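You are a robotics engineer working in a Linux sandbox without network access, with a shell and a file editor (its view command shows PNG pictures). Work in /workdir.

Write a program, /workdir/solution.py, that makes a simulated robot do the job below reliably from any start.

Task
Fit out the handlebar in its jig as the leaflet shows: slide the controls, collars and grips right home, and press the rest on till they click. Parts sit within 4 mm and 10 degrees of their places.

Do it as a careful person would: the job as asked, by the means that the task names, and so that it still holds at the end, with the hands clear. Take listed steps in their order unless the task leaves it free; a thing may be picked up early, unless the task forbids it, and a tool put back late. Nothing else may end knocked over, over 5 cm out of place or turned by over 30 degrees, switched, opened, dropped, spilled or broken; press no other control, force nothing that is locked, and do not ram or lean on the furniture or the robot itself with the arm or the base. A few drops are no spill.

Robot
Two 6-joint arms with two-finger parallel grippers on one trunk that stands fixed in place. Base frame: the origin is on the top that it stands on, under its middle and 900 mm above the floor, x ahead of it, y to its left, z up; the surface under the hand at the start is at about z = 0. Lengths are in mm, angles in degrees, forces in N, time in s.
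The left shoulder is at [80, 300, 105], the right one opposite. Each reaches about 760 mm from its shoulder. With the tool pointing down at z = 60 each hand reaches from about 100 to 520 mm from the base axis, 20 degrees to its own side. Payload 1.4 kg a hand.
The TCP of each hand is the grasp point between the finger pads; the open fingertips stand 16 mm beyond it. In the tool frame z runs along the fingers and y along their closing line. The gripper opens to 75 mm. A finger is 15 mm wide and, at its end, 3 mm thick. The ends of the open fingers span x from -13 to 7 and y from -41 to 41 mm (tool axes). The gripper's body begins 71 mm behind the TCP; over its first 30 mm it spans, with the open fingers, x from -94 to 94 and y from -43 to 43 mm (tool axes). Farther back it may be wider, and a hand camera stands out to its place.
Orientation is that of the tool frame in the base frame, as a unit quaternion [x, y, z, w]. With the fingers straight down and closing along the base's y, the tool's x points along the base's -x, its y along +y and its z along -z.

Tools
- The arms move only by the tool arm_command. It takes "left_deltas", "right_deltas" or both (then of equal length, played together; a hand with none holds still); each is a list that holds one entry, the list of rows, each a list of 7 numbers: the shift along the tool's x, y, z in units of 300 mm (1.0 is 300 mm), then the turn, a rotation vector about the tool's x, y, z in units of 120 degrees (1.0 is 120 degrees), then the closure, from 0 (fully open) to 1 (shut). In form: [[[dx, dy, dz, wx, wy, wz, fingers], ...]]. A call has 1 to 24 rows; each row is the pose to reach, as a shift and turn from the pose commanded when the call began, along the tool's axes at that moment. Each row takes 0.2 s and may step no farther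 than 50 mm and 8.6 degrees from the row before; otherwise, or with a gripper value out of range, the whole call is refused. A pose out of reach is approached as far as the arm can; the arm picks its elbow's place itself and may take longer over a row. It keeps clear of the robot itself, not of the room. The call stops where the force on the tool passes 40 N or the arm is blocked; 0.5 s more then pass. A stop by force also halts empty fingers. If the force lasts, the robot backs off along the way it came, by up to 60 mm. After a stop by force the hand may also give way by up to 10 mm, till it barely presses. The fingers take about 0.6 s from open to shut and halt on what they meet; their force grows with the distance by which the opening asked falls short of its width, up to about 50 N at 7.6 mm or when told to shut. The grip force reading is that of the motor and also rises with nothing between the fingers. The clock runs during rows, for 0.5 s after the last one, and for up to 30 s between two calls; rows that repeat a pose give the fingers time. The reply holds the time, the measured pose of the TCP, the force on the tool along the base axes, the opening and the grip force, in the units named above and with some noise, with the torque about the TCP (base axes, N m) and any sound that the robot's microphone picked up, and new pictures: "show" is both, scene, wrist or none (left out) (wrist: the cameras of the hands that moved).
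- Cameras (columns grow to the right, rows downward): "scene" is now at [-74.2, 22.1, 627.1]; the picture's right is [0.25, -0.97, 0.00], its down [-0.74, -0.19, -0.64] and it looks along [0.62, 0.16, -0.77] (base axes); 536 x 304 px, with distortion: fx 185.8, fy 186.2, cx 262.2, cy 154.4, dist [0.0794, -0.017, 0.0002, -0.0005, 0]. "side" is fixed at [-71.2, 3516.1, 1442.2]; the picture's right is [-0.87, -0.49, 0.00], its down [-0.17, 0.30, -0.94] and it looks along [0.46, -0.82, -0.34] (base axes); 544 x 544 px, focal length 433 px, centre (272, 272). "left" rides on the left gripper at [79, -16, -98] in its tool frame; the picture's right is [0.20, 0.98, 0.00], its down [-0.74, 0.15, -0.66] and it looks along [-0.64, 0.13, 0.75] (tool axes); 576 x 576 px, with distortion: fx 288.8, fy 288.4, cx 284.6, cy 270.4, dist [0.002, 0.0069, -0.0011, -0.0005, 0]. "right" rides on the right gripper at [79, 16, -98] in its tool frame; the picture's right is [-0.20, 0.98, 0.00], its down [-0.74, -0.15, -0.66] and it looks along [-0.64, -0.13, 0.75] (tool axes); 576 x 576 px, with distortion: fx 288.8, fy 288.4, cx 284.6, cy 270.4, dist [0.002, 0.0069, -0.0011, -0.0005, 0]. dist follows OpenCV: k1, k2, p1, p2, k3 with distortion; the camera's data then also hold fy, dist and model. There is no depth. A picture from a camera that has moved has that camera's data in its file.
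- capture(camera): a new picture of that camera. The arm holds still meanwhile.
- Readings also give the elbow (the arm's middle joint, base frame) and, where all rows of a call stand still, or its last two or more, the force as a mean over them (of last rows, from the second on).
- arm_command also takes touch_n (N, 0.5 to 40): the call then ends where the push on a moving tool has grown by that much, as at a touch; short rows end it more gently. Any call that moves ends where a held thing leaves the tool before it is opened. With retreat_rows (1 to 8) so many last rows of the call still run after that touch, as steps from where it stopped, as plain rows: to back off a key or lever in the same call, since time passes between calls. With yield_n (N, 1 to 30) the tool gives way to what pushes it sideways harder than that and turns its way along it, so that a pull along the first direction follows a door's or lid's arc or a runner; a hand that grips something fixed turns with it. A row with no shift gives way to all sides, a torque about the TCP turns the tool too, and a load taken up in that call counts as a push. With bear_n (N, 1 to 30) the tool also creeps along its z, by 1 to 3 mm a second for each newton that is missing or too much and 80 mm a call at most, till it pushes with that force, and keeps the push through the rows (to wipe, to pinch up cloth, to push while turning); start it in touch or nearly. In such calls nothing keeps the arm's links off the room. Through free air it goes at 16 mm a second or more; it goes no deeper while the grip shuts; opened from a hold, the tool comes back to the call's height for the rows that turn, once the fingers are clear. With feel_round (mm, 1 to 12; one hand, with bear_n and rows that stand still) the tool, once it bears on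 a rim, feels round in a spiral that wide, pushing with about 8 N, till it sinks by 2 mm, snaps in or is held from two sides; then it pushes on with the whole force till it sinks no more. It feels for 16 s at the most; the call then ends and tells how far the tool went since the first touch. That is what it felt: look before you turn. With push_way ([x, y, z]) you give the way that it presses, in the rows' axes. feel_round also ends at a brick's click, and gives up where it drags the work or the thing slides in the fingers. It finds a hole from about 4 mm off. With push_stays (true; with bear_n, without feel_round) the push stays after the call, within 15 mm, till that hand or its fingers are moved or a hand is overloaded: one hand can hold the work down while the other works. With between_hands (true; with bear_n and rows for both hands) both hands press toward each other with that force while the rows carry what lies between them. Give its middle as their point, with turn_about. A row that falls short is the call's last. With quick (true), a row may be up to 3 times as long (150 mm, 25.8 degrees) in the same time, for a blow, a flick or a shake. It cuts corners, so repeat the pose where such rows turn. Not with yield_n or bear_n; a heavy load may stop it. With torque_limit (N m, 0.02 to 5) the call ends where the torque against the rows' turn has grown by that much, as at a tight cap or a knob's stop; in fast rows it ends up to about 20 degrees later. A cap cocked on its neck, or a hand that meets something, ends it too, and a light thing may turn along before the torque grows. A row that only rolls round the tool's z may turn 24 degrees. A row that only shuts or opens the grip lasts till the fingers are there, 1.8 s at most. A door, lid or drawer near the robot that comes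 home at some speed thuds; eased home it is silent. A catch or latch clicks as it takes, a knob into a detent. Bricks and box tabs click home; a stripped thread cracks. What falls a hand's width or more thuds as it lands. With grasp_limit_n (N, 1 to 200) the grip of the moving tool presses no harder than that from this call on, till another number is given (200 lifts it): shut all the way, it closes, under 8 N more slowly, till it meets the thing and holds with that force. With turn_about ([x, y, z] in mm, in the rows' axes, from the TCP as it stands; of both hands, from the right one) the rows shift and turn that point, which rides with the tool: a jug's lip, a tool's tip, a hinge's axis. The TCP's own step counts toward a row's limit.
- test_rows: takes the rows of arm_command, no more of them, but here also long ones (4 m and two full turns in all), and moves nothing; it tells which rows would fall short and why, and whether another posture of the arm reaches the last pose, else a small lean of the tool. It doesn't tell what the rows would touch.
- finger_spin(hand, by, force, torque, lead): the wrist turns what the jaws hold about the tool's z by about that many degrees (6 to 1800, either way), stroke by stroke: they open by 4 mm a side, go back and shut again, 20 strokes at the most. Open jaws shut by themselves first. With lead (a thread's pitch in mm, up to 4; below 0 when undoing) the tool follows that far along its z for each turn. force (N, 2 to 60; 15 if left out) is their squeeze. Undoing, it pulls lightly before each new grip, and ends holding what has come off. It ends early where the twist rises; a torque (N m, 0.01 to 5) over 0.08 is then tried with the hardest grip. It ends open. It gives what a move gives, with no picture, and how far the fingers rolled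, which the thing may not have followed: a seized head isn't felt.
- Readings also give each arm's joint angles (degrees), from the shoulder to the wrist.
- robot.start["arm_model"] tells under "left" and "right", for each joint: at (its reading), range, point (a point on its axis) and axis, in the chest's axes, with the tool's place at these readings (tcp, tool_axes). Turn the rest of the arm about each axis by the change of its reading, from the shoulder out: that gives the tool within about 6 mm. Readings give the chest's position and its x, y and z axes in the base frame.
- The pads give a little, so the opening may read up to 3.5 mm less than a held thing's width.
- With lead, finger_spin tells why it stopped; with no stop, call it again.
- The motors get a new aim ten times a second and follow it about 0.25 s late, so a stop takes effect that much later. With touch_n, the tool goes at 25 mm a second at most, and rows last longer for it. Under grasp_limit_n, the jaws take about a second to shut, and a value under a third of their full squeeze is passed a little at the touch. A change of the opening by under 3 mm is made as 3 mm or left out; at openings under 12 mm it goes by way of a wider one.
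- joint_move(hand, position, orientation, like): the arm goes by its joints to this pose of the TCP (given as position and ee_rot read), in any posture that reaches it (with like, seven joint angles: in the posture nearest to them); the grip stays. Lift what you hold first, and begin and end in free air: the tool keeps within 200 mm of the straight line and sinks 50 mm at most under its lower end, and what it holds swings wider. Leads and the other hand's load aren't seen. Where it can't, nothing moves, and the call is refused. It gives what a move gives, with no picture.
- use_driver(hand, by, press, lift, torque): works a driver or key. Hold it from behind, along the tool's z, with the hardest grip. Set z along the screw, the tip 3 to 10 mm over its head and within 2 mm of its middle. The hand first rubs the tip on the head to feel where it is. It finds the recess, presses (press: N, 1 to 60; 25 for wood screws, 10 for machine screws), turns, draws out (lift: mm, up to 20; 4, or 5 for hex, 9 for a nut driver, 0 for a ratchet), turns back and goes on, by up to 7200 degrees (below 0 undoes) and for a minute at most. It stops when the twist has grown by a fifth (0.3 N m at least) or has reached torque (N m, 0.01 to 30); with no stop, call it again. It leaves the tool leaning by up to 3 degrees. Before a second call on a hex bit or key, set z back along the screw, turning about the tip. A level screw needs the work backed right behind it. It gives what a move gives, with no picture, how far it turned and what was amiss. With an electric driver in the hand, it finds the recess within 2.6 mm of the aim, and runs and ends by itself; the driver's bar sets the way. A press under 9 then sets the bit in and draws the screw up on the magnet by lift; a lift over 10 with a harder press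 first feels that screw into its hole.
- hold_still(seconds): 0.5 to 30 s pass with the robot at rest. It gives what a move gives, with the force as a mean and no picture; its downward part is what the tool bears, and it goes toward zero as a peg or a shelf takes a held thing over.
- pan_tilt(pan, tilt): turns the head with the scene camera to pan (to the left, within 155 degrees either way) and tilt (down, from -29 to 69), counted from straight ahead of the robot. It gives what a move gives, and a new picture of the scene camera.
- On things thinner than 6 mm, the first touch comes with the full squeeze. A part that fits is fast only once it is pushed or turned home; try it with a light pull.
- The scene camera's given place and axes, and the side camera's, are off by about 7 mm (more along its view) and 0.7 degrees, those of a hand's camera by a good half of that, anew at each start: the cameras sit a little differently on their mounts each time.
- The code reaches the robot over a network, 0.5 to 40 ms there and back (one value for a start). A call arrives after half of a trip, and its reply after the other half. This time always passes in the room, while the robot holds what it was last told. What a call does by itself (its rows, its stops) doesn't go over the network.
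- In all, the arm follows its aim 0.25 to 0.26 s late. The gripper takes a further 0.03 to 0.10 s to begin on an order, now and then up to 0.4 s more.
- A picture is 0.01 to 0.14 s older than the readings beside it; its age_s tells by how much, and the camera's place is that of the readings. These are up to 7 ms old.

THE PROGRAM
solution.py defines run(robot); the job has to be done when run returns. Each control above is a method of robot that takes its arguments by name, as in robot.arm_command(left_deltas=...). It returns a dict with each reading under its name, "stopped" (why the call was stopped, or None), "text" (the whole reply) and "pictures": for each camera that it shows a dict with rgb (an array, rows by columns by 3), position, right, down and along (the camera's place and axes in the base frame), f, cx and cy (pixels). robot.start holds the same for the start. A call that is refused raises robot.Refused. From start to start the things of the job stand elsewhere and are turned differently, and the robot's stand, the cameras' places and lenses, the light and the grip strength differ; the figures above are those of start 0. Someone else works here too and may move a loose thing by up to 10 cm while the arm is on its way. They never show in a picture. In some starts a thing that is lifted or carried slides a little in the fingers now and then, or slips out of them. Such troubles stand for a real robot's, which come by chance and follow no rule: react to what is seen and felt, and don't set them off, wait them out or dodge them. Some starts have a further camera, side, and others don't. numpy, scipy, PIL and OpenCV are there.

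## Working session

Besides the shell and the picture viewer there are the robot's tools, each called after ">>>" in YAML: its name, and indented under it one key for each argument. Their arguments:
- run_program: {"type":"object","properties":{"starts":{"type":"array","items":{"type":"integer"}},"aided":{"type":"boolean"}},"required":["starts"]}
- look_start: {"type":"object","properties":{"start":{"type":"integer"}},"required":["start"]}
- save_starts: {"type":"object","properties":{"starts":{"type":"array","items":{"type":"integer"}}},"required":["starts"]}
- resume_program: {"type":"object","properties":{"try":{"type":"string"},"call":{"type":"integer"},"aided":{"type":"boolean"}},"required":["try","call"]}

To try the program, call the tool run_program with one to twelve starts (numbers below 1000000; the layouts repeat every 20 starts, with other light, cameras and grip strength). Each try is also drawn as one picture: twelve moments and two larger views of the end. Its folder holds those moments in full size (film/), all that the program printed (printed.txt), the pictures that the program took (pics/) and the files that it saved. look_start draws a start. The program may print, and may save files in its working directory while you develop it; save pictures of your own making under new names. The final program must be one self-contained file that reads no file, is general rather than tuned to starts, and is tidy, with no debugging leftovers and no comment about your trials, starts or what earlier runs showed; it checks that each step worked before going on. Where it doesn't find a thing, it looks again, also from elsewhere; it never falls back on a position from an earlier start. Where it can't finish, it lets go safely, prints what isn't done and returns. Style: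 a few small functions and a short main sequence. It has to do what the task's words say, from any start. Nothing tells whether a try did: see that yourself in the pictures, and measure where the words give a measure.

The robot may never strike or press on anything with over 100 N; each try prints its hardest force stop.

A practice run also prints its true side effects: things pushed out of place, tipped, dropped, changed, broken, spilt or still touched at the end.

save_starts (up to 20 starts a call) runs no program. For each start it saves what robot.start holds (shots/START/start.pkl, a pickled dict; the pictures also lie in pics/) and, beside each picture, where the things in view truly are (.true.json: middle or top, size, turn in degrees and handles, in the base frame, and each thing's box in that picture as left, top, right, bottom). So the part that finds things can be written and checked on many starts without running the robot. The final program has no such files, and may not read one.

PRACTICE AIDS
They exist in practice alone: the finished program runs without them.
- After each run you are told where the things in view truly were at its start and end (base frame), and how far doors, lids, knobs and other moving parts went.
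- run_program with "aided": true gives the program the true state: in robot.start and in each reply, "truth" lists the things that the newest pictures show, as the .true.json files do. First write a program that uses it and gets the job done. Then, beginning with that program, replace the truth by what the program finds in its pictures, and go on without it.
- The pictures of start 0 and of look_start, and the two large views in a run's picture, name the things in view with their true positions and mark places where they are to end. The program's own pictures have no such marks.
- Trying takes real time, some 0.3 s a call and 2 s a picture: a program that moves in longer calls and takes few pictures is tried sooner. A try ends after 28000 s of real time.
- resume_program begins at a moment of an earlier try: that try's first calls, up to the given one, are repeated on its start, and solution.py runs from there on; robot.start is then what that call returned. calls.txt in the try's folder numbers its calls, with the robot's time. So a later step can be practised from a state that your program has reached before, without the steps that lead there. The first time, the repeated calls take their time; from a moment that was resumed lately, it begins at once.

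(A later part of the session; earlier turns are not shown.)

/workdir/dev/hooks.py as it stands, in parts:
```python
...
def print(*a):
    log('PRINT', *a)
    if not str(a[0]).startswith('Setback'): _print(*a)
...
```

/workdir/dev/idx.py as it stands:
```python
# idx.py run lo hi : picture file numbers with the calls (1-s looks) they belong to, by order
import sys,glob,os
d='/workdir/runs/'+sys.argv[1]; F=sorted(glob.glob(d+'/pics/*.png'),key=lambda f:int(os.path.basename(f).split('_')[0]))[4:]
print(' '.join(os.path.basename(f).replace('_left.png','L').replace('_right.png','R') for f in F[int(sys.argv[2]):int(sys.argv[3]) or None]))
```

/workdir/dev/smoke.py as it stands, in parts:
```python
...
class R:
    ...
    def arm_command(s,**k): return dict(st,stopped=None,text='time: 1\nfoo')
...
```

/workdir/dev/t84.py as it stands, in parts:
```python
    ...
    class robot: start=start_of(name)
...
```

```bash
cd /workdir; cat dev/hooks.py; cat dev/full.py; cat mk.sh; ls runs | tail -15
```

```text
# ================= dev hooks
import pickle, time, traceback
np.set_printoptions(precision=1, suppress=True, linewidth=220)
LOG = open('log.txt', 'w'); REC = []; FITS = []; CALL = [0]; LAST = {'r': {}}; ARMS = {}; TRUTH = {}
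_print = print
def log(*a): _print(f'[{CALL[0]}]', *a, file=LOG, flush=True)
SHAPES = {id(v): k for k, v in list(globals().items()) if isinstance(v, Shape)}; SHAPES.update({id(v): k for k, v in FINGERS.items()})
class Spy:
    def __init__(s, robot): s.robot, s.start, s.Refused = robot, robot.start, robot.Refused
    def __getattr__(s, name):
        def call(**kw):
            CALL[0] += 1
            t = time.time(); r = getattr(s.robot, name)(**kw); LAST['r'] = r; r['wall'] = (t, time.time())
            r['aims'] = {k: (a.aim.copy(), a.sag.copy()) for k, a in ARMS.items()}
            REC.append((name, kw, {k: ({c: {a: b for a, b in p.items() if a != 'rgb'} for c, p in v.items()} if k == 'pictures' else v) for k, v in r.items()}))
            extra = [l for l in r['text'].split('\n') if l.strip() and not l.startswith(('time', 'left_', 'right_', 'chest', 'head pan', 'left joints', 'right joints', 'stops so far'))]
            if extra or name != 'arm_command': log('TEXT', name[:5], ' | '.join(extra)[:130], 'F', r.get('left_force'), r.get('right_force'))
            if CALL[0] % 100 == 0: dump()
            return r
        return call
_init = Arm.__init__
def init(s, robot, side, parts): _init(s, robot, side, parts); ARMS[side] = s
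Arm.__init__ = init
_fit = Picture.fit
def fit_(s, group, guess, spread, others):
    out = _fit(s, group, guess, spread, others); nm = lambda g: [(SHAPES.get(id(a), 'GRIP'), T) for a, T in g]
    if not LAST.get('finding'): FITS.append(dict(call=CALL[0], group=nm(group), guess=guess, spread=spread, others=nm(others), out=out))
    return out
Picture.fit = fit_
def v6(T):
    v = between(np.eye(4), T); return np.r_[v[:3], np.degrees(v[3:])]
def truth(part):
    key = part.name.split()[-1]
    c = [t for t in LAST['r'].get('truth') or [] if key in t['name'] and (key not in ('grip', 'display') or t['name'].split()[-1] == key)]
    c.sort(key=lambda t: norm(np.array(t['centre']) - [250, 70, 94] - part.pose[:3, 3]))
    if not c: return ''
    sk = carry(part.pose, part.shape.skin); mid = (sk.min(0) + sk.max(0)) / 2
    return f"true-est {np.array(c[0]['centre']) - [250, 70, 94] - mid} yaw {c[0]['yaw']} tilt {c[0]['tilt']}"
def tell(arm, part, tag):
    qs = ' '.join(('j' if f['group'][0][0] == 'JIG' else '') + '%d' % (100 * f['out'][2]) for f in FITS[-5:] if f['call'] == CALL[0])
    rel = np.r_[part.pose[:3, 3] - part.home[:3, 3], v6(pose(R=part.pose[:3, :3] @ part.home[:3, :3].T))[3:]]
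    log(f"{tag} {part.name} q {qs} rel", rel, 'tcp', carry(inv(part.pose), arm.tool()[:3, 3]), 'f', arm.force, 'op', arm.opening, truth(part))
def wrap(name, after=None, before=None):
    f = globals()[name]
    def g(*a, **k):
        if before: before(*a, **k)
        try: out = f(*a, **k)
        except Setback as e: log('SETBACK in', name, e); raise
        if after: after(out, *a, **k)
        return out
    globals()[name] = g
wrap('see_held', lambda out, arm, *a: tell(arm, arm.held, 'held'))
wrap('see_part', lambda out, arm, part, *a: tell(arm, part, 'seen' if out else 'UNSEEN'))
def found(out, part, *a):
    LAST['finding'] = False
    if not out: return log('MISSING', part.name)
    e = min((part.pose[:2, 3] - np.subtract(v, (250, 70)) for k, v in KNOWN.items() if k == part.name or 'signal' in k and 'signal' in part.name), key=norm)
    log('found', part.name, e, round((heading(part.pose) - heading(part.home) + 180) % 360 - 180))
wrap('find', found, lambda *a: LAST.update(finding=True))
def planned(out, arm, part, parts):
    if not LAST.pop('reach', 0) or not out[0]: return
    hold, w = part.choices()[out[1]]
    log('PLAN', part.name, arm.side, 't', LAST['r'].get('time'), 'lean', round(np.degrees(np.arccos(-hold[2, 2]))), 'yaw', [round(np.degrees(np.arctan2(-T[0, 1], T[1, 1]))) for T in (part.pose @ hold, out[2] @ hold)], w, 'merit %.2f' % out[0], '' if out[2] is part.home else 'RELAY %s -> %s tip %s'%(part.pose[:2,3],out[2][:2,3],(hold@FINGERTIP)[:2,3]))
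wrap('plan_hold', planned); wrap('reach_for', None, lambda *a: LAST.update(reach=1))
def tried(c, part, view):
    miss, ray = part.pose[:3, 3] - part.before_home(1.3)[:3, 3], unit(part.pose[:3, 3] - view.camera[:3, 3]); side = unit(np.cross(ray, UP))
    if not part.on_bar: log('TRY', part.name, '|', 0, int(c), part.tries, part.heard, '%.1f %.1f %.1f' % (miss @ ray, miss @ side, miss @ np.cross(side, ray)), '| [0. 0.]', truth(part), 'z', part.pose[2, 3].round(1))
wrap('has_caught', tried)
for _n in ('pick', 'thread', 'slide', 'press', 'let_go', 'insert', 'recover', 'survey', 'park', 'inspect', 'put_away', 'back_up', 'straighten', 'lay_down', 'drag'):
    if _n in globals(): wrap(_n, None, None if _n == 'park' else lambda *a, _n=_n: log('>>', _n))
def print(*a):
    log('PRINT', *a)
    if not str(a[0]).startswith('Setback'): _print(*a)
def dump():
    pickle.dump(dict(rec=REC, fits=FITS), open('rec.pkl', 'wb'))
KNOWN = {'light switch': (386, 102), 'bell': (378, 212), 'throttle': (320, -200), 'brake lever': (290, 292), 'right collar': (240, -204), 'left collar': (240, 308), 'right grip': (382, -254),
         'left grip': (382, 358), 'right end cap': (240, -252), 'left end cap': (240, 356), 'display': (378, 158), 'cover': (308, -276), 'key': (360, -174), 'lamp': (379, 267), 'right signal': (336, -142), 'left signal': (388, -142)}
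main = globals().get('run')
def run(robot):
    t0 = time.process_time()
    try: experiment(Spy(robot))
    except Exception: log(traceback.format_exc()); _print(traceback.format_exc()[-200:])
    log('END cpu', time.process_time() - t0, 'time', LAST['r'].get('time')); dump()
def which(robot): return int(round(robot.start['left_position'][2] * 10 + robot.start['right_position'][2] * 10))
def experiment(robot):
    main(robot)
    r = robot.capture(camera='scene')
    for t in r.get('truth') or []:
        if any(k in t['name'] for k in ('brake', 'board', 'jig', 'leaflet')): log('FINAL', t['name'], t['centre'], t['size'], t['yaw'], t['tilt'])
    log('FINAL tilts', [(t['name'].split()[-1], t['tilt']) for t in r.get('truth') or [] if t['centre'][2] > 80 and abs(t['centre'][0] - 270) < 70])
#!/bin/bash
cd /workdir; cat src/[a-g]_*.py > dev/core.py
if [ -n "$1" ]; then cat dev/core.py dev/hooks.py dev/$1.py > solution.py; else cat src/*.py > solution.py; fi
python -m py_compile solution.py
030_start139
030_start47
030_start74
031_start1000
031_start1001
031_start1002
031_start1003
031_start1004
031_start1005
031_start1006
031_start1007
031_start1008
031_start1009
031_start1010
031_start1011
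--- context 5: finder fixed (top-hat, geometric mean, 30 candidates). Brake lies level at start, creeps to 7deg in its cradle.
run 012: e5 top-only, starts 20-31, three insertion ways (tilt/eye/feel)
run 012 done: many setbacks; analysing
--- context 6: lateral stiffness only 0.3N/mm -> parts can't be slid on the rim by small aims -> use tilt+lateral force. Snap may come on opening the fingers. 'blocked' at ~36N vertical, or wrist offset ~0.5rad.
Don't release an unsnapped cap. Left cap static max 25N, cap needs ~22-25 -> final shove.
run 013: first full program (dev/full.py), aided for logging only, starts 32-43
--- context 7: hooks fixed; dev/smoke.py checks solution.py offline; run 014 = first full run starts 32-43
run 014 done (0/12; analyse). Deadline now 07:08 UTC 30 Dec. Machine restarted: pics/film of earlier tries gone
```

```bash
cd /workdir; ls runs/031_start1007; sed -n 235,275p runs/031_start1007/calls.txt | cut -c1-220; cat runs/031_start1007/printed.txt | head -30
```

```text
calls.txt
film
film.png
pics
printed.txt
solution.py
235 507.9 s arm_command
236 511.9 s arm_command
237 512.8 s arm_command
238 515.4 s arm_command
239 516.3 s arm_command
240 519.1 s arm_command
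241 520.1 s arm_command
242 524.5 s arm_command
243 525.4 s arm_command
244 526.4 s joint_move
245 527.8 s arm_command
246 528.5 s joint_move
247 530.8 s arm_command
248 531.8 s arm_command
249 535.4 s arm_command
250 538.8 s arm_command
251 539.8 s arm_command
252 542.6 s arm_command
253 543.5 s arm_command
254 545.6 s arm_command
255 546.5 s arm_command
256 547.7 s arm_command
257 548.4 s joint_move
258 549.3 s arm_command
259 550.0 s joint_move
260 550.7 s joint_move
261 551.3 s arm_command
262 552.2 s joint_move
263 554.7 s arm_command
264 557.1 s arm_command
265 558.1 s arm_command
266 560.5 s arm_command
267 561.4 s arm_command
268 562.2 s arm_command
269 563.0 s joint_move
270 563.8 s joint_move
271 564.7 s arm_command
272 565.6 s arm_command
273 566.4 s joint_move
274 567.2 s joint_move
275 568.1 s arm_command
Setback: the hand was stopped.
Setback: the hand was stopped.
Setback: the hand was stopped.
Setback: the hand was stopped.
Setback: the hand was stopped.
Setback: the hand was stopped.
Setback: the hand was stopped.
Setback: the hand was stopped.
Setback: the hand was stopped.
Setback: the hand was stopped.
Setback: the hand was stopped.
Setback: the hand was stopped.
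Giving up: the right grip could not be fitted.
Not fitted: right grip, left grip, right end cap, left end cap, display, cover, key, lamp, right signal, left signal
```

```bash
cd /workdir; grep -h "TEXT arm_c" runs/02[0-9]*/log.txt runs/030*/log.txt | sed -e 's/^\[[0-9]*\] //' -e 's/ F \[.*//' -e 's/[0-9.]\+/N/g' | cut -c1-170 | sort | uniq -c | sort -rn | head -30
```

```text
    422 TEXT arm_c heard: snap
     70 TEXT arm_c stopped in row N (left hand): the held thing left the tool; the commanded pose is now the measured one
     60 TEXT arm_c stopped in row N (right hand): the held thing left the tool; the commanded pose is now the measured one
     49 TEXT arm_c left hand out of reach, approached as far as the arm can: row N (row N: the arm would meet the robot's body; short by N mm and N
     43 TEXT arm_c stopped in row N (left hand): the arm was blocked; the commanded pose is now the measured one
     24 TEXT arm_c heard: snap, snap
     18 TEXT arm_c heard: snap | stopped in row N (left hand): the arm was blocked; the commanded pose is now the measured one
     12 TEXT arm_c left hand out of reach, approached as far as the arm can: row N (row N: the arm would meet the robot's body; short by N mm and 
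     10 TEXT arm_c the left forearm leant on something, up to N N
      6 TEXT arm_c stopped in row N (right hand): the arm was blocked (hand on something outside); the commanded pose is now the measured one
      6 TEXT arm_c heard: pop
      4 TEXT arm_c the right forearm leant on something, up to N N
      4 TEXT arm_c stopped in row N (right hand): the arm was blocked; the commanded pose is now the measured one
      2 TEXT arm_c stopped in row N (left hand): the force on the tool passed its limit at N N (the readings are from after the stop); the commanded
      2 TEXT arm_c heard: snap | stopped in row N (right hand): the arm was blocked; the commanded pose is now the measured one
      2 TEXT arm_c heard: snap | stopped in row N (right hand): the arm was blocked (hand on something outside); the commanded pose is now the measur
      1 TEXT arm_c stopped in row N (left hand): the arm was blocked (hand on something outside); the commanded pose is now the measured one
      1 TEXT arm_c right hand out of reach, approached as far as the arm can: row N (row N: the arm would meet the robot's body; short by N mm and 
      1 TEXT arm_c right hand out of reach, approached as far as the arm can: row N (row N: joint N at its end (N is at the shoulder); short by N
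      1 TEXT arm_c left hand out of reach, approached as far as the arm can: row N (row N: joint N at its end (N is at the shoulder); short by N m
      1 TEXT arm_c heard: snap, snap | stopped in row N (left hand): the arm was blocked; the commanded pose is now the measured one
```

```bash
cd /workdir; cp solution.py dev/solution_v11_clean.py; python dev/idx.py 031_start1007 220 275 | tr '\n' ' '; cat > solution.py <<'E'
import numpy as np
def run(robot):
    s = robot.start
    print({k: s[k] for k in ('right_position', 'right_opening', 'right_gripper_force', 'right_force')})
    def go(op, rows, tag):
        r = robot.arm_command(right_deltas=[[[0, 0, d / 300, 0, 0, 0, 1 - op / 75] for d in rows]], show='wrist' if tag == 'a' else 'none')
        print(tag, op, r['stopped'], r['right_opening'], r['right_gripper_force'], r['right_position'], r['right_force'])
    go(30.1, [-1, -2, -3, -4], 'a')
    go(30.1, [-1, -2, -3, -4], 'b')
    go(30.1, [0, 0, 0], 'still')
    go(30.1, [1, 2, 3, 4], 'c')
    go(27.0, [0, 0, 0], 'tight')
    go(27.0, [-1, -2, -3, -4], 'd')
    go(27.0, [1, 2, 3, 4], 'e')
    go(30.1, [0, 0, 0], 'loose')
    go(30.1, [-1, -2, -3, -4], 'f')
    go(30.1, [1, 2, 3, 4], 'g')
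E
grep -h -B1 -A1 "held thing left" runs/02[0-9]*/log.txt runs/030*/log.txt | grep -v "TEXT" | awk '{print $2,$3,$4,$5}' | sort | uniq -c | sort -rn | head
```

```text
     129    
     63 seen left grip q
     59 seen right grip q
      2 held left end cap
      1 seen display q 72
      1 seen brake lever q
      1 seen bell q j76
      1 seen bell q 68
      1 held right signal q
      1 held bell q j71
```

>>> resume_program:
  try: "031_start1007"
  call: 255

```text
start 1007: the program ran to its end; ended at 560 s after 10 calls; force stops 0; side effects: handlebar grip r is still touched; picture: runs/032_start1007/film.png
truly, at the start (base frame, mm): brass bell middle [374.0, 212.0, 42.0], turned -90.0 degrees; hand brake lever middle [309.0, 340.0, 33.0], turned -90.0 degrees; light switch middle [381.0, 102.0, 35.0], turned -90.0 degrees; thumb throttle middle [310.0, -200.0, 33.0], turned -90.0 degrees; grip collar middle [240.0, 308.0, 28.0], turned 162.0 degrees; ribbed grip middle [382.0, 358.0, 28.0], turned 180.0 degrees; grip collar middle [240.0, -204.0, 28.0], turned -5.0 degrees; ribbed grip middle [382.0, -254.0, 28.0], turned -180.0 degrees; bar end cap middle [240.0, 356.0, 28.0], turned 174.0 degrees; bar end cap middle [240.0, -252.0, 28.0], turned 174.0 degrees; speed display middle [378.0, 158.0, 19.0], turned -90.0 degrees; display cover middle [308.0, -276.0, 21.0], turned -90.0 degrees; power key middle [360.0, -174.0, 20.0], turned -90.0 degrees; front lamp middle [379.0, 267.0, 32.0], turned -90.0 degrees; turn signal middle [336.0, -142.0, 24.0], turned -90.0 degrees; turn signal middle [388.0, -142.0, 24.0], turned -90.0 degrees
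truly, at the end (base frame, mm): brass bell middle [245.0, 135.0, 98.0], turned -89.0 degrees; hand brake lever middle [266.0, 201.0, 87.0], turned -89.0 degrees; light switch middle [246.0, 5.0, 90.0], turned -89.0 degrees; thumb throttle middle [241.0, -13.0, 89.0], turned -89.0 degrees; grip collar middle [249.0, 167.0, 93.0], turned -180.0 degrees; ribbed grip middle [382.0, 358.0, 29.0], turned 180.0 degrees; grip collar middle [251.0, -27.0, 93.0], turned 0.0 degrees; ribbed grip middle [381.0, -254.0, 29.0], turned 180.0 degrees; bar end cap middle [240.0, 356.0, 28.0], turned 179.0 degrees; bar end cap middle [240.0, -252.0, 28.0], turned 2.0 degrees; speed display middle [378.0, 158.0, 19.0], turned -90.0 degrees; display cover middle [308.0, -276.0, 21.0], turned -90.0 degrees; power key middle [360.0, -174.0, 20.0], turned -90.0 degrees; front lamp middle [379.0, 267.0, 32.0], turned -90.0 degrees; turn signal middle [336.0, -142.0, 24.0], turned -90.0 degrees; turn signal middle [388.0, -142.0, 24.0], turned -90.0 degrees
{'right_position': [378.2, -259.9, 34.2], 'right_opening': 48.6, 'right_gripper_force': 0.0, 'right_force': [-1.2, 0.7, -2.1]}
a 30.1 stopped in row 4 (right hand): the held thing left the tool; the commanded pose is now the measured one 30.2 3.8 [377.8, -260.2, 34.8] [0.3, 0.3, -3.3]
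b 30.1 None 30.2 4.1 [377.4, -260.1, 34.7] [-0.8, 1.0, -0.7]
still 30.1 None 30.2 3.5 [377.3, -260.1, 34.8] [-0.3, -0.3, -1.3]
c 30.1 None 30.2 3.2 [377.4, -259.9, 34.8] [0.6, 0.2, -0.8]
tight 27.0 stopped in row 2 (right hand): the held thing left the tool; the commanded pose is now the measured one 27.0 0.1 [377.4, -260.1, 34.7] [0.0, 0.1, -0.2]
d 27.0 None 27.0 0.6 [376.8, -260.3, 34.9] [-0.5, 0.3, -0.9]
e 27.0 None 27.8 8.5 [377.1, -259.8, 34.9] [0.0, 0.4, -0.4]
loose 30.1 None 30.4 3.1 [379.2, -259.8, 35.1] [1.1, -0.1, -0.1]
f 30.1 None 30.4 3.8 [377.5, -260.6, 35.2] [-0.4, 0.6, -1.2]
g 30.1 None 30.4 4.3 [377.7, -260.2, 35.1] [-0.6, -0.9, -0.3]
```

```bash
cd /workdir; grep -n "soft" dev/src_v*/f_job.py | grep -i "grip(" | cut -c1-200; cat > solution.py <<'E'
import numpy as np
def run(robot):
    s = robot.start
    print({k: s[k] for k in ('right_position', 'right_opening', 'right_gripper_force', 'right_force')})
    def go(op, rows, tag, **k):
        r = robot.arm_command(right_deltas=[[[0, 0, d / 300, 0, 0, 0, 1 - op / 75] for d in rows]], show='wrist' if tag == 'a' else 'none', **k)
        print(tag, op, k, (r['stopped'] or '')[:55], r['right_opening'], r['right_gripper_force'], r['right_position'])
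    up, down = [-3, -6, -9, -12, -12, -12], [3, 6, 9, 12, 12, 12]
    go(30.1, up, 'a'); go(30.1, up, 'b'); go(30.1, [0] * 5, 'still'); go(30.1, up, 'c')
    r = robot.hold_still(seconds=2); print(r['right_opening'], r['right_gripper_force'])
    go(30.1, down, 'c')
    for n in (2, 3, 4, 5, 6):
        go(0, [0] * 8, 'set', grasp_limit_n=n)
        for i in range(2):
            go(0, up, 'up'); go(0, down, 'down')
E
```

```text
dev/src_v10/f_job.py:177:    arm.grip(arm.width - 2.5 if part.soft else 0)
dev/src_v11/f_job.py:177:    arm.grip(arm.width - 2.5 if part.soft else 0)
dev/src_v2/f_job.py:123:    arm.grip(0, grasp_limit_n=7 if part.soft else 200)
dev/src_v3/f_job.py:146:    arm.grip(0, grasp_limit_n=7 if part.soft else 200)
dev/src_v4/f_job.py:157:    arm.grip(arm.width - 2.5 if part.soft else 0)
dev/src_v5/f_job.py:164:    arm.grip(arm.width - 2.5 if part.soft else 0)
dev/src_v6/f_job.py:180:    arm.grip(arm.width - 2.5 if part.soft else 0)
dev/src_v7/f_job.py:180:    arm.grip(arm.width - 2.5 if part.soft else 0)
dev/src_v8/f_job.py:180:    arm.grip(arm.width - 2.5 if part.soft else 0)
dev/src_v9/f_job.py:180:    arm.grip(arm.width - 2.5 if part.soft else 0)
```

>>> resume_program:
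  try: "031_start1007"
  call: 271

```text
start 1007: the program ran to its end; ended at 620 s after 31 calls; force stops 0; side effects: handlebar grip r is still touched; picture: runs/033_start1007/film.png
truly, at the start (base frame, mm): brass bell middle [374.0, 212.0, 42.0], turned -90.0 degrees; hand brake lever middle [309.0, 340.0, 33.0], turned -90.0 degrees; light switch middle [381.0, 102.0, 35.0], turned -90.0 degrees; thumb throttle middle [310.0, -200.0, 33.0], turned -90.0 degrees; grip collar middle [240.0, 308.0, 28.0], turned 162.0 degrees; ribbed grip middle [382.0, 358.0, 28.0], turned 180.0 degrees; grip collar middle [240.0, -204.0, 28.0], turned -5.0 degrees; ribbed grip middle [382.0, -254.0, 28.0], turned -180.0 degrees; bar end cap middle [240.0, 356.0, 28.0], turned 174.0 degrees; bar end cap middle [240.0, -252.0, 28.0], turned 174.0 degrees; speed display middle [378.0, 158.0, 19.0], turned -90.0 degrees; display cover middle [308.0, -276.0, 21.0], turned -90.0 degrees; power key middle [360.0, -174.0, 20.0], turned -90.0 degrees; front lamp middle [379.0, 267.0, 32.0], turned -90.0 degrees; turn signal middle [336.0, -142.0, 24.0], turned -90.0 degrees; turn signal middle [388.0, -142.0, 24.0], turned -90.0 degrees
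truly, at the end (base frame, mm): brass bell middle [245.0, 135.0, 98.0], turned -89.0 degrees; hand brake lever middle [266.0, 201.0, 87.0], turned -89.0 degrees; light switch middle [246.0, 5.0, 90.0], turned -89.0 degrees; thumb throttle middle [241.0, -13.0, 89.0], turned -89.0 degrees; grip collar middle [249.0, 167.0, 93.0], turned -180.0 degrees; ribbed grip middle [382.0, 358.0, 29.0], turned 180.0 degrees; grip collar middle [251.0, -27.0, 93.0], turned 0.0 degrees; ribbed grip middle [251.0, -204.0, 103.0], turned -80.0 degrees; bar end cap middle [240.0, 356.0, 28.0], turned 179.0 degrees; bar end cap middle [240.0, -252.0, 28.0], turned 1.0 degrees; speed display middle [378.0, 158.0, 19.0], turned -90.0 degrees; display cover middle [308.0, -276.0, 21.0], turned -90.0 degrees; power key middle [360.0, -174.0, 20.0], turned -90.0 degrees; front lamp middle [379.0, 267.0, 32.0], turned -90.0 degrees; turn signal middle [336.0, -142.0, 24.0], turned -90.0 degrees; turn signal middle [388.0, -142.0, 24.0], turned -90.0 degrees
{'right_position': [250.2, -201.0, 99.0], 'right_opening': 30.2, 'right_gripper_force': 3.6, 'right_force': [-0.7, 0.5, -0.7]}
a 30.1 {}  30.2 3.6 [246.6, -206.3, 103.0]
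b 30.1 {}  30.2 4.2 [246.7, -210.4, 113.0]
still 30.1 {}  30.2 3.2 [246.8, -210.4, 113.2]
c 30.1 {} stopped in row 2 (right hand): the held thing left the  30.2 3.6 [247.5, -210.8, 116.0]
30.2 3.7
c 30.1 {}  30.2 3.5 [248.7, -208.6, 109.6]
set 0 {'grasp_limit_n': 2}  30.2 3.5 [248.5, -208.6, 109.4]
up 0 {}  30.2 3.8 [245.1, -211.4, 111.0]
down 0 {}  30.2 3.6 [248.8, -207.1, 109.7]
up 0 {}  30.2 3.9 [244.4, -210.6, 111.2]
down 0 {}  30.2 3.5 [248.6, -207.7, 108.6]
set 0 {'grasp_limit_n': 3}  30.2 3.2 [248.4, -207.7, 108.4]
up 0 {}  30.2 3.4 [244.6, -210.5, 111.0]
down 0 {}  30.2 3.5 [248.6, -207.5, 109.6]
up 0 {}  30.2 3.8 [245.1, -210.5, 110.2]
down 0 {}  30.2 3.5 [249.0, -207.2, 108.5]
set 0 {'grasp_limit_n': 4}  30.2 3.2 [248.8, -207.2, 108.3]
up 0 {}  30.2 4.2 [244.1, -210.2, 109.7]
down 0 {}  30.2 3.3 [248.2, -207.4, 108.9]
up 0 {}  30.2 3.5 [244.1, -210.4, 109.1]
down 0 {}  30.2 3.9 [247.7, -207.6, 109.0]
set 0 {'grasp_limit_n': 5}  30.2 3.5 [247.6, -207.6, 108.8]
up 0 {}  30.2 4.0 [244.4, -210.8, 110.3]
down 0 {}  30.2 3.1 [249.0, -207.7, 109.8]
up 0 {}  30.2 4.2 [244.6, -210.8, 110.1]
down 0 {}  30.2 3.8 [248.1, -207.4, 108.8]
set 0 {'grasp_limit_n': 6}  30.2 3.7 [247.9, -207.3, 108.6]
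up 0 {}  30.2 3.9 [244.4, -210.5, 109.7]
down 0 {}  30.2 3.5 [248.0, -207.3, 108.8]
up 0 {}  30.2 3.9 [244.3, -210.4, 109.9]
down 0 {}  30.2 3.4 [247.9, -207.3, 108.8]
```

```bash
cd /workdir; cat > solution.py <<'E'
import numpy as np
def run(robot):
    def go(op, rows, **k):
        r = robot.arm_command(right_deltas=[[[d[0] / 300, d[1] / 300, d[2] / 300, 0, 0, 0, 1 - op / 75] for d in rows]], **k)
        return r, ('S' + r['stopped'][15] + r['stopped'][30:36] if r['stopped'] else '-')
    def series(op, tag, **k):
        out = []
        for i in range(12):
            v = np.array([(8, 0, -14), (0, 14, -6), (10, 0, 6)][i // 2 % 3]) * (1 if i % 2 == 0 else -1)
            r, s = go(op, [v * f for f in (0.8, 1.2, 1.6, 1.6, 1.6)], **k)
            out.append(s)
        print(tag, ' '.join(out), r['right_opening'], r['right_gripper_force'], r['right_position'])
    series(30.1, 'plain')
    series(29.0, 'asked 29')
    go(0, [(0, 0, 0)] * 8, grasp_limit_n=3)
    series(0, 'limit3')
    go(0, [(0, 0, 0)] * 8, grasp_limit_n=5)
    series(0, 'limit5')
    go(30.1, [(0, 0, 0)] * 4, grasp_limit_n=200)
    series(30.1, 'plain again')
E
```

```text
(no output)
```

>>> resume_program:
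  try: "031_start1007"
  call: 271

```text
start 1007: the program ran to its end; ended at 661 s after 63 calls; force stops 0; side effects: none; picture: runs/034_start1007/film.png
truly, at the start (base frame, mm): brass bell middle [374.0, 212.0, 42.0], turned -90.0 degrees; hand brake lever middle [309.0, 340.0, 33.0], turned -90.0 degrees; light switch middle [381.0, 102.0, 35.0], turned -90.0 degrees; thumb throttle middle [310.0, -200.0, 33.0], turned -90.0 degrees; grip collar middle [240.0, 308.0, 28.0], turned 162.0 degrees; ribbed grip middle [382.0, 358.0, 28.0], turned 180.0 degrees; grip collar middle [240.0, -204.0, 28.0], turned -5.0 degrees; ribbed grip middle [382.0, -254.0, 28.0], turned -180.0 degrees; bar end cap middle [240.0, 356.0, 28.0], turned 174.0 degrees; bar end cap middle [240.0, -252.0, 28.0], turned 174.0 degrees; speed display middle [378.0, 158.0, 19.0], turned -90.0 degrees; display cover middle [308.0, -276.0, 21.0], turned -90.0 degrees; power key middle [360.0, -174.0, 20.0], turned -90.0 degrees; front lamp middle [379.0, 267.0, 32.0], turned -90.0 degrees; turn signal middle [336.0, -142.0, 24.0], turned -90.0 degrees; turn signal middle [388.0, -142.0, 24.0], turned -90.0 degrees
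truly, at the end (base frame, mm): brass bell middle [245.0, 135.0, 98.0], turned -89.0 degrees; hand brake lever middle [266.0, 201.0, 87.0], turned -89.0 degrees; light switch middle [246.0, 5.0, 90.0], turned -89.0 degrees; thumb throttle middle [241.0, -13.0, 89.0], turned -89.0 degrees; grip collar middle [249.0, 167.0, 93.0], turned -180.0 degrees; ribbed grip middle [382.0, 358.0, 29.0], turned 180.0 degrees; grip collar middle [251.0, -27.0, 93.0], turned 0.0 degrees; ribbed grip middle [322.0, -223.0, 41.0], turned 21.0 degrees; bar end cap middle [240.0, 356.0, 28.0], turned 179.0 degrees; bar end cap middle [240.0, -252.0, 28.0], turned 1.0 degrees; speed display middle [378.0, 158.0, 19.0], turned -90.0 degrees; display cover middle [308.0, -276.0, 21.0], turned -90.0 degrees; power key middle [360.0, -174.0, 20.0], turned -90.0 degrees; front lamp middle [379.0, 267.0, 32.0], turned -90.0 degrees; turn signal middle [336.0, -142.0, 24.0], turned -90.0 degrees; turn signal middle [388.0, -142.0, 24.0], turned -90.0 degrees
plain - S1 the h - - - S2 the h - S1 the h - - S1 the h - 30.2 3.4 [239.4, -234.8, 115.3]
asked 29 S3 the h - - - - - - - - - - - 29.1 0.1 [238.2, -230.9, 107.5]
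limit3 - - - - - - - - - - - - 0.0 29.2 [237.9, -230.1, 105.8]
limit5 - - - - - - - - - - - - 0.0 29.7 [238.4, -230.3, 107.3]
plain again - - - - - - - - - - - - 29.9 0.0 [237.6, -229.4, 106.8]
```

```bash
cd /workdir; cat > solution.py <<'E'
import numpy as np
def run(robot):
    def go(op, rows, **k):
        r = robot.arm_command(right_deltas=[[[d[0] / 300, d[1] / 300, d[2] / 300, 0, 0, 0, 1 - op / 75] for d in rows]], **k)
        return r, ('S' + r['stopped'][15] + r['stopped'][30:36] if r['stopped'] else '-')
    def series(op, tag, n=18, **k):
        out = []
        for i in range(n):
            v = np.array([(8, 0, -14), (0, 14, -6), (10, 0, 6)][i // 2 % 3]) * (1 if i % 2 == 0 else -1)
            r, s = go(op, [v * f for f in (0.8, 1.2, 1.6, 1.6, 1.6)], **k)
            out.append(s)
        print(tag, ' '.join(out), r['right_opening'], r['right_gripper_force'], r['right_position'])
    for n in (3, 5, 7):
        go(0, [(0, 0, 0)] * 8, grasp_limit_n=n)
        series(0, 'limit%d' % n)
E
```

```text
(no output)
```

>>> resume_program:
  try: "031_start1007"
  call: 271

```text
start 1007: the program ran to its end; ended at 654 s after 57 calls; force stops 0; side effects: handlebar grip r is still touched; picture: runs/035_start1007/film.png
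truly, at the start (base frame, mm): brass bell middle [374.0, 212.0, 42.0], turned -90.0 degrees; hand brake lever middle [309.0, 340.0, 33.0], turned -90.0 degrees; light switch middle [381.0, 102.0, 35.0], turned -90.0 degrees; thumb throttle middle [310.0, -200.0, 33.0], turned -90.0 degrees; grip collar middle [240.0, 308.0, 28.0], turned 162.0 degrees; ribbed grip middle [382.0, 358.0, 28.0], turned 180.0 degrees; grip collar middle [240.0, -204.0, 28.0], turned -5.0 degrees; ribbed grip middle [382.0, -254.0, 28.0], turned -180.0 degrees; bar end cap middle [240.0, 356.0, 28.0], turned 174.0 degrees; bar end cap middle [240.0, -252.0, 28.0], turned 174.0 degrees; speed display middle [378.0, 158.0, 19.0], turned -90.0 degrees; display cover middle [308.0, -276.0, 21.0], turned -90.0 degrees; power key middle [360.0, -174.0, 20.0], turned -90.0 degrees; front lamp middle [379.0, 267.0, 32.0], turned -90.0 degrees; turn signal middle [336.0, -142.0, 24.0], turned -90.0 degrees; turn signal middle [388.0, -142.0, 24.0], turned -90.0 degrees
truly, at the end (base frame, mm): brass bell middle [245.0, 135.0, 98.0], turned -89.0 degrees; hand brake lever middle [266.0, 201.0, 87.0], turned -89.0 degrees; light switch middle [246.0, 5.0, 90.0], turned -89.0 degrees; thumb throttle middle [241.0, -13.0, 89.0], turned -89.0 degrees; grip collar middle [249.0, 167.0, 93.0], turned -180.0 degrees; ribbed grip middle [382.0, 358.0, 29.0], turned 180.0 degrees; grip collar middle [251.0, -27.0, 93.0], turned 0.0 degrees; ribbed grip middle [254.0, -200.0, 89.0], turned -23.0 degrees; bar end cap middle [240.0, 356.0, 28.0], turned 179.0 degrees; bar end cap middle [240.0, -252.0, 28.0], turned 1.0 degrees; speed display middle [378.0, 158.0, 19.0], turned -90.0 degrees; display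 cover middle [308.0, -276.0, 21.0], turned -90.0 degrees; power key middle [360.0, -174.0, 20.0], turned -90.0 degrees; front lamp middle [379.0, 267.0, 32.0], turned -90.0 degrees; turn signal middle [336.0, -142.0, 24.0], turned -90.0 degrees; turn signal middle [388.0, -142.0, 24.0], turned -90.0 degrees
limit3 - - - - - - - - - - - - - - - - - - 30.2 3.8 [249.3, -203.1, 94.6]
limit5 - - - - - - - - - - - - - - - - - - 30.2 4.2 [248.9, -203.7, 93.3]
limit7 - - - - - - - - - - - - - - - - - - 27.8 8.9 [250.5, -203.3, 95.2]
```

```bash
cd /workdir; export OMP_NUM_THREADS=1 OPENBLAS_NUM_THREADS=1; cat dev/t103.py | head -40; python dev/t103.py 2>&1 | tail -30; cat dev/t104.py
```

```text
# slides: where the held part sits in the tool, from the grasp to the look before the insertion
import re,glob,numpy as np,collections
A=collections.defaultdict(list)
for d in sorted(glob.glob('runs/02[02-9]_*')):
    try: L=open(d+'/log.txt').read().split('\n')
    except: continue
    prev=None; mode=''; first=None; row={}
    for l in L:
        m=re.match(r'\[(\d+)\] >> (\w+)',l)
        if m: mode=m[2]
        m=re.match(r'\[(\d+)\] (held|seen) (.*?) q .* tcp \[(.*?)\] .* op (\S+)(?: true-est \[(.*?)\].* tilt (\S+))?',l)
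        if m:
            t=np.array(m[4].split(),float); e=np.array((m[6] or '0 0 0').split(),float)
            if m[2]=='seen': first=(m[3],t,e)
            elif first and first[0]==m[3] and mode=='pick':
                row.setdefault(m[3],[]); 
                if len(row[m[3]])<2: row[m[3]].append((t[2]-first[1][2],t[2]-first[1][2]-(e[2]-first[2][2]),float(m[7] or 0)))
    for k,v in row.items(): A[k].append((d[5:],v[-1]))
for k,v in A.items():
    a=np.array([x[1] for x in v]); med=np.median(a,0); s=1.48*np.median(abs(a-med),0)
    print(k,len(v),med.round(1),s.round(1),[(x[0][2:].replace('_start',':'),)+tuple(np.round(x[1],1).tolist()) for x in v if (x[1][0]-med[0]>max(3*s[0],1.2)) or x[1][2]-med[2]>5][:7])
light switch 72 [-0.3  0.4  1. ] [0.4 0.9 0. ] [('3:94', 1.7, 2.6, 1.0), ('8:129', 1.6, 3.4, 1.0)]
bell 81 [-0.2  0.6  1. ] [0.1 0.7 0. ] []
throttle 72 [0.1 0.3 1. ] [0.1 0.7 0. ] []
brake lever 77 [ 0.4 -0.4  2. ] [0.3 0.7 0. ] []
right collar 69 [ 0.3  0.3 90. ] [0.1 0.6 0. ] []
left collar 77 [ 0.1 -0.1 90. ] [0.1 0.9 0. ] []
right grip 69 [ 0.2 -0.6 90. ] [0.3 1.6 0. ] []
left grip 68 [ 0.6  0.3 90. ] [0.3 0.7 0. ] []
right end cap 67 [ 0.1 -0.1 90. ] [0.1 0.7 0. ] []
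left end cap 67 [ 0.2 -0.  89. ] [0.1 0.7 0. ] [('7:100', -2.5, -3.9, 153.0)]
display 65 [-0.2  0.8  1. ] [0.1 0.9 0. ] []
cover 63 [ 0.1 -1.3  2. ] [0.1 0.7 0. ] [('3:89', 2.3, 1.8, 3.0)]
key 65 [-0.2 -0.9  2. ] [0.1 0.7 0. ] [('5:101', 0.6, -0.1, 10.0), ('5:102', -1.2, -1.9, 8.0), ('5:108', -2.2, -2.0, 11.0), ('5:111', -0.3, -1.0, 8.0), ('7:112', 1.1, 0.9, 7.0), ('7:117', 1.6, -0.2, 12.0)]
lamp 58 [ 0.  -0.5  1. ] [0.1 0.9 0. ] [('7:114', 1.2, 2.0, 1.0), ('8:127', 2.6, 1.6, 1.0)]
right signal 58 [-0.1 -0.7  1. ] [0.1 1.2 0. ] [('8:127', 0.0, 1.0, 90.0)]
left signal 55 [-0.1 -0.7  0. ] [0.3 1.2 0. ] []
# clearances of candidate holds
import pickle,sys,os
exec(open('/workdir/dev/core.py').read())
np.set_printoptions(precision=1,suppress=True,linewidth=200)
KNOWN=eval(open('/workdir/dev/hooks.py').read().split('KNOWN = ')[1].split('}')[0]+'}')
class R: start=pickle.load(open('/workdir/shots/0/start.pkl','rb')); Refused=Exception
parts=leaflet(); arms={s:Arm(R,s,parts) for s in ('right','left')}
for a in arms.values(): a.base=pose((-250,-70,TABLE))
def stage(name):
    k=[p.name for p in parts].index(name)
    for i,p in enumerate(parts):
        p.pose=p.at_rest() if i<k else pose(np.r_[np.subtract(KNOWN[p.name],(250,70)),0],p.home[:3,:3])@p.lying
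    return parts[k]
def detail(arm,T,op,tree):
    out=[]
    for sh,at in hand(op)+[(CAMERA,arm.mount)]:
        P=carry(T@at,sh.skin); out.append(min(tree.query(P)[0].min(),(P[:,2]-MAT).min(),before_leaflet(P).min()))
    return np.array(out)
def show(name,side,hs,tag=''):
    p=stage(name); arm=arms[side]; tree=obstacles(parts,p)
    for hold,w in hs:
        s,e=p.pose@hold,p.home@hold
        print(name,tag,'tip',(hold@FINGERTIP)[:3,3],'lean %d'%round(np.degrees(np.arccos(-hold[2,2]))),'| pick',detail(arm,s,gape(w,p.slack),tree),'lee %.0f'%arm.leeway(s),'| home',detail(arm,e,w-1,tree),detail(arm,e,gape(w,10),tree)[:2],'lee %.0f'%arm.leeway(e,p.way*28*p.clicks))
if __name__=='__main__': exec(sys.argv[1])
```

```bash
cd /workdir; export OMP_NUM_THREADS=1 OPENBLAS_NUM_THREADS=1; cat dev/t99.py | head -30; python dev/t99.py 2>&1 | tail -40 | cut -c1-200
```

```text
# slip-outs: "held thing left the tool" with the fingers shut on a part
import sys,glob,re,pickle,os
for d in sorted(glob.glob('/workdir/runs/0*_start*')):
    if not os.path.exists(d+'/rec.pkl') or not os.path.exists(d+'/log.txt'): continue
    try: rec=pickle.load(open(d+'/rec.pkl','rb'))['rec']
    except Exception: continue
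    ev=[(0,'')]; pl=[(0,'')]
    for l in open(d+'/log.txt'):
        m=re.match(r'\[(\d+)\] PLAN (.*?) (left|right) t',l)
        if m: pl.append((int(m[1]),m[2]))
        m=re.match(r'\[(\d+)\] >> (\w+)',l)
        if m: ev.append((int(m[1]),m[2]))
    for i,(n,k,r) in enumerate(rec):
        if 'left the tool' in (r.get('stopped') or '') and 'grasp_limit_n' not in k:
            s='left' if 'left hand' in r['stopped'] else 'right'
            print(d[-12:],i+1,[p for p in pl if p[0]<=i][-1],[p for p in ev if p[0]<=i][-1],r['stopped'][11:18],'p',[round(x) for x in r[s+'_position']],'op',r[s+'_opening'],rec[i-1][2][s+'_opening'],r.get('heard'))
/017_start32 223 (215, 'right grip') (215, 'pick') row 2 ( p [383, -257, 35] op 29.8 48.5 None
/017_start32 266 (256, 'left grip') (256, 'pick') row 2 ( p [383, 358, 34] op 29.6 48.5 None
/017_start34 213 (206, 'right grip') (206, 'pick') row 1 ( p [382, -258, 36] op 29.7 48.4 None
/017_start34 256 (248, 'left grip') (248, 'pick') row 2 ( p [383, 362, 36] op 29.9 48.4 None
/017_start39 211 (203, 'right grip') (203, 'pick') row 3 ( p [383, -253, 36] op 30.4 48.6 None
/017_start39 212 (203, 'right grip') (203, 'pick') ght han p [383, -253, 36] op 30.0 30.4 None
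/017_start39 221 (215, 'right grip') (215, 'pick') row 1 ( p [384, -253, 38] op 29.3 48.3 None
/017_start39 230 (225, 'right grip') (225, 'pick') row 2 ( p [384, -253, 36] op 29.6 48.3 None
/017_start39 244 (234, 'right grip') (234, 'pick') row 2 ( p [383, -254, 38] op 29.6 48.6 None
/017_start39 288 (276, 'left grip') (276, 'pick') row 2 ( p [384, 357, 31] op 29.6 48.6 None
/017_start39 302 (292, 'left grip') (292, 'pick') row 2 ( p [384, 359, 35] op 29.3 48.6 None
/017_start39 313 (306, 'left grip') (306, 'pick') row 2 ( p [384, 358, 34] op 29.3 48.3 None
/017_start39 323 (317, 'left grip') (317, 'pick') row 2 ( p [384, 358, 34] op 29.6 48.3 None
/017_start40 202 (196, 'right grip') (196, 'pick') row 2 ( p [381, -259, 34] op 30.1 48.5 None
/017_start40 245 (237, 'left grip') (237, 'pick') row 2 ( p [378, 366, 34] op 30.1 48.5 None
/017_start44 228 (222, 'left grip') (222, 'pick') row 2 ( p [383, 358, 34] op 29.6 48.5 None
/017_start45 201 (196, 'right grip') (196, 'pick') row 2 ( p [385, -255, 37] op 30.0 48.5 None
/017_start45 210 (205, 'right grip') (205, 'pick') row 3 ( p [385, -255, 36] op 30.0 49.0 None
/017_start47 127 (118, 'brake lever') (118, 'pick') row 5 ( p [269, 313, 139] op 0.0 58.8 None
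/017_start48 208 (200, 'right grip') (200, 'pick') row 2 ( p [384, -256, 38] op 30.1 48.4 None
/017_start48 252 (240, 'left grip') (240, 'pick') row 2 ( p [384, 359, 31] op 29.4 48.4 None
/017_start48 266 (256, 'left grip') (256, 'pick') row 2 ( p [384, 358, 37] op 29.8 48.4 None
/017_start49 254 (244, 'right grip') (244, 'pick') row 2 ( p [385, -254, 39] op 30.0 48.4 None
/017_start49 294 (286, 'left grip') (286, 'pick') row 2 ( p [382, 362, 35] op 29.7 48.4 None
/017_start50 224 (214, 'right grip') (214, 'pick') row 2 ( p [385, -254, 37] op 29.4 48.4 None
/017_start50 234 (228, 'right grip') (228, 'pick') row 2 ( p [384, -254, 39] op 29.7 48.4 None
/017_start51 206 (197, 'right grip') (197, 'pick') row 2 ( p [384, -257, 35] op 29.9 48.4 None
/019_start59 170 (157, 'key') (157, 'pick') row 5 ( p [351, -161, 176] op 0.0 13.0 None
/022_start74 145 (134, 'brake lever') (134, 'pick') row 7 ( p [310, 294, 78] op 0.0 59.0 None
/023_start88 343 (334, 'display') (334, 'pick') row 8 ( p [380, 164, 66] op 0.0 48.7 None
025_start100 78 (67, 'bell') (67, 'pick') row 9 ( p [375, 217, 104] op 0.0 36.9 None
025_start108 358 (350, 'left grip') (350, 'pick') row 5 ( p [384, 357, 54] op 30.1 30.4 None
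027_start100 338 (329, 'left end cap') (329, 'pick') row 6 ( p [245, 315, 106] op 0.0 30.7 None
027_start100 700 (364, 'left end cap') (696, 'recover') row 6 ( p [246, 320, 105] op 0.0 30.4 None
028_start127 514 (501, 'right signal') (501, 'pick') row 6 ( p [353, -82, 126] op 0.0 18.4 None
029_start135 33 (24, 'bell') (24, 'pick') row 10  p [380, 220, 99] op 0.0 36.5 None
029_start139 33 (24, 'bell') (24, 'pick') row 7 ( p [324, 261, 174] op 0.0 37.1 None
```

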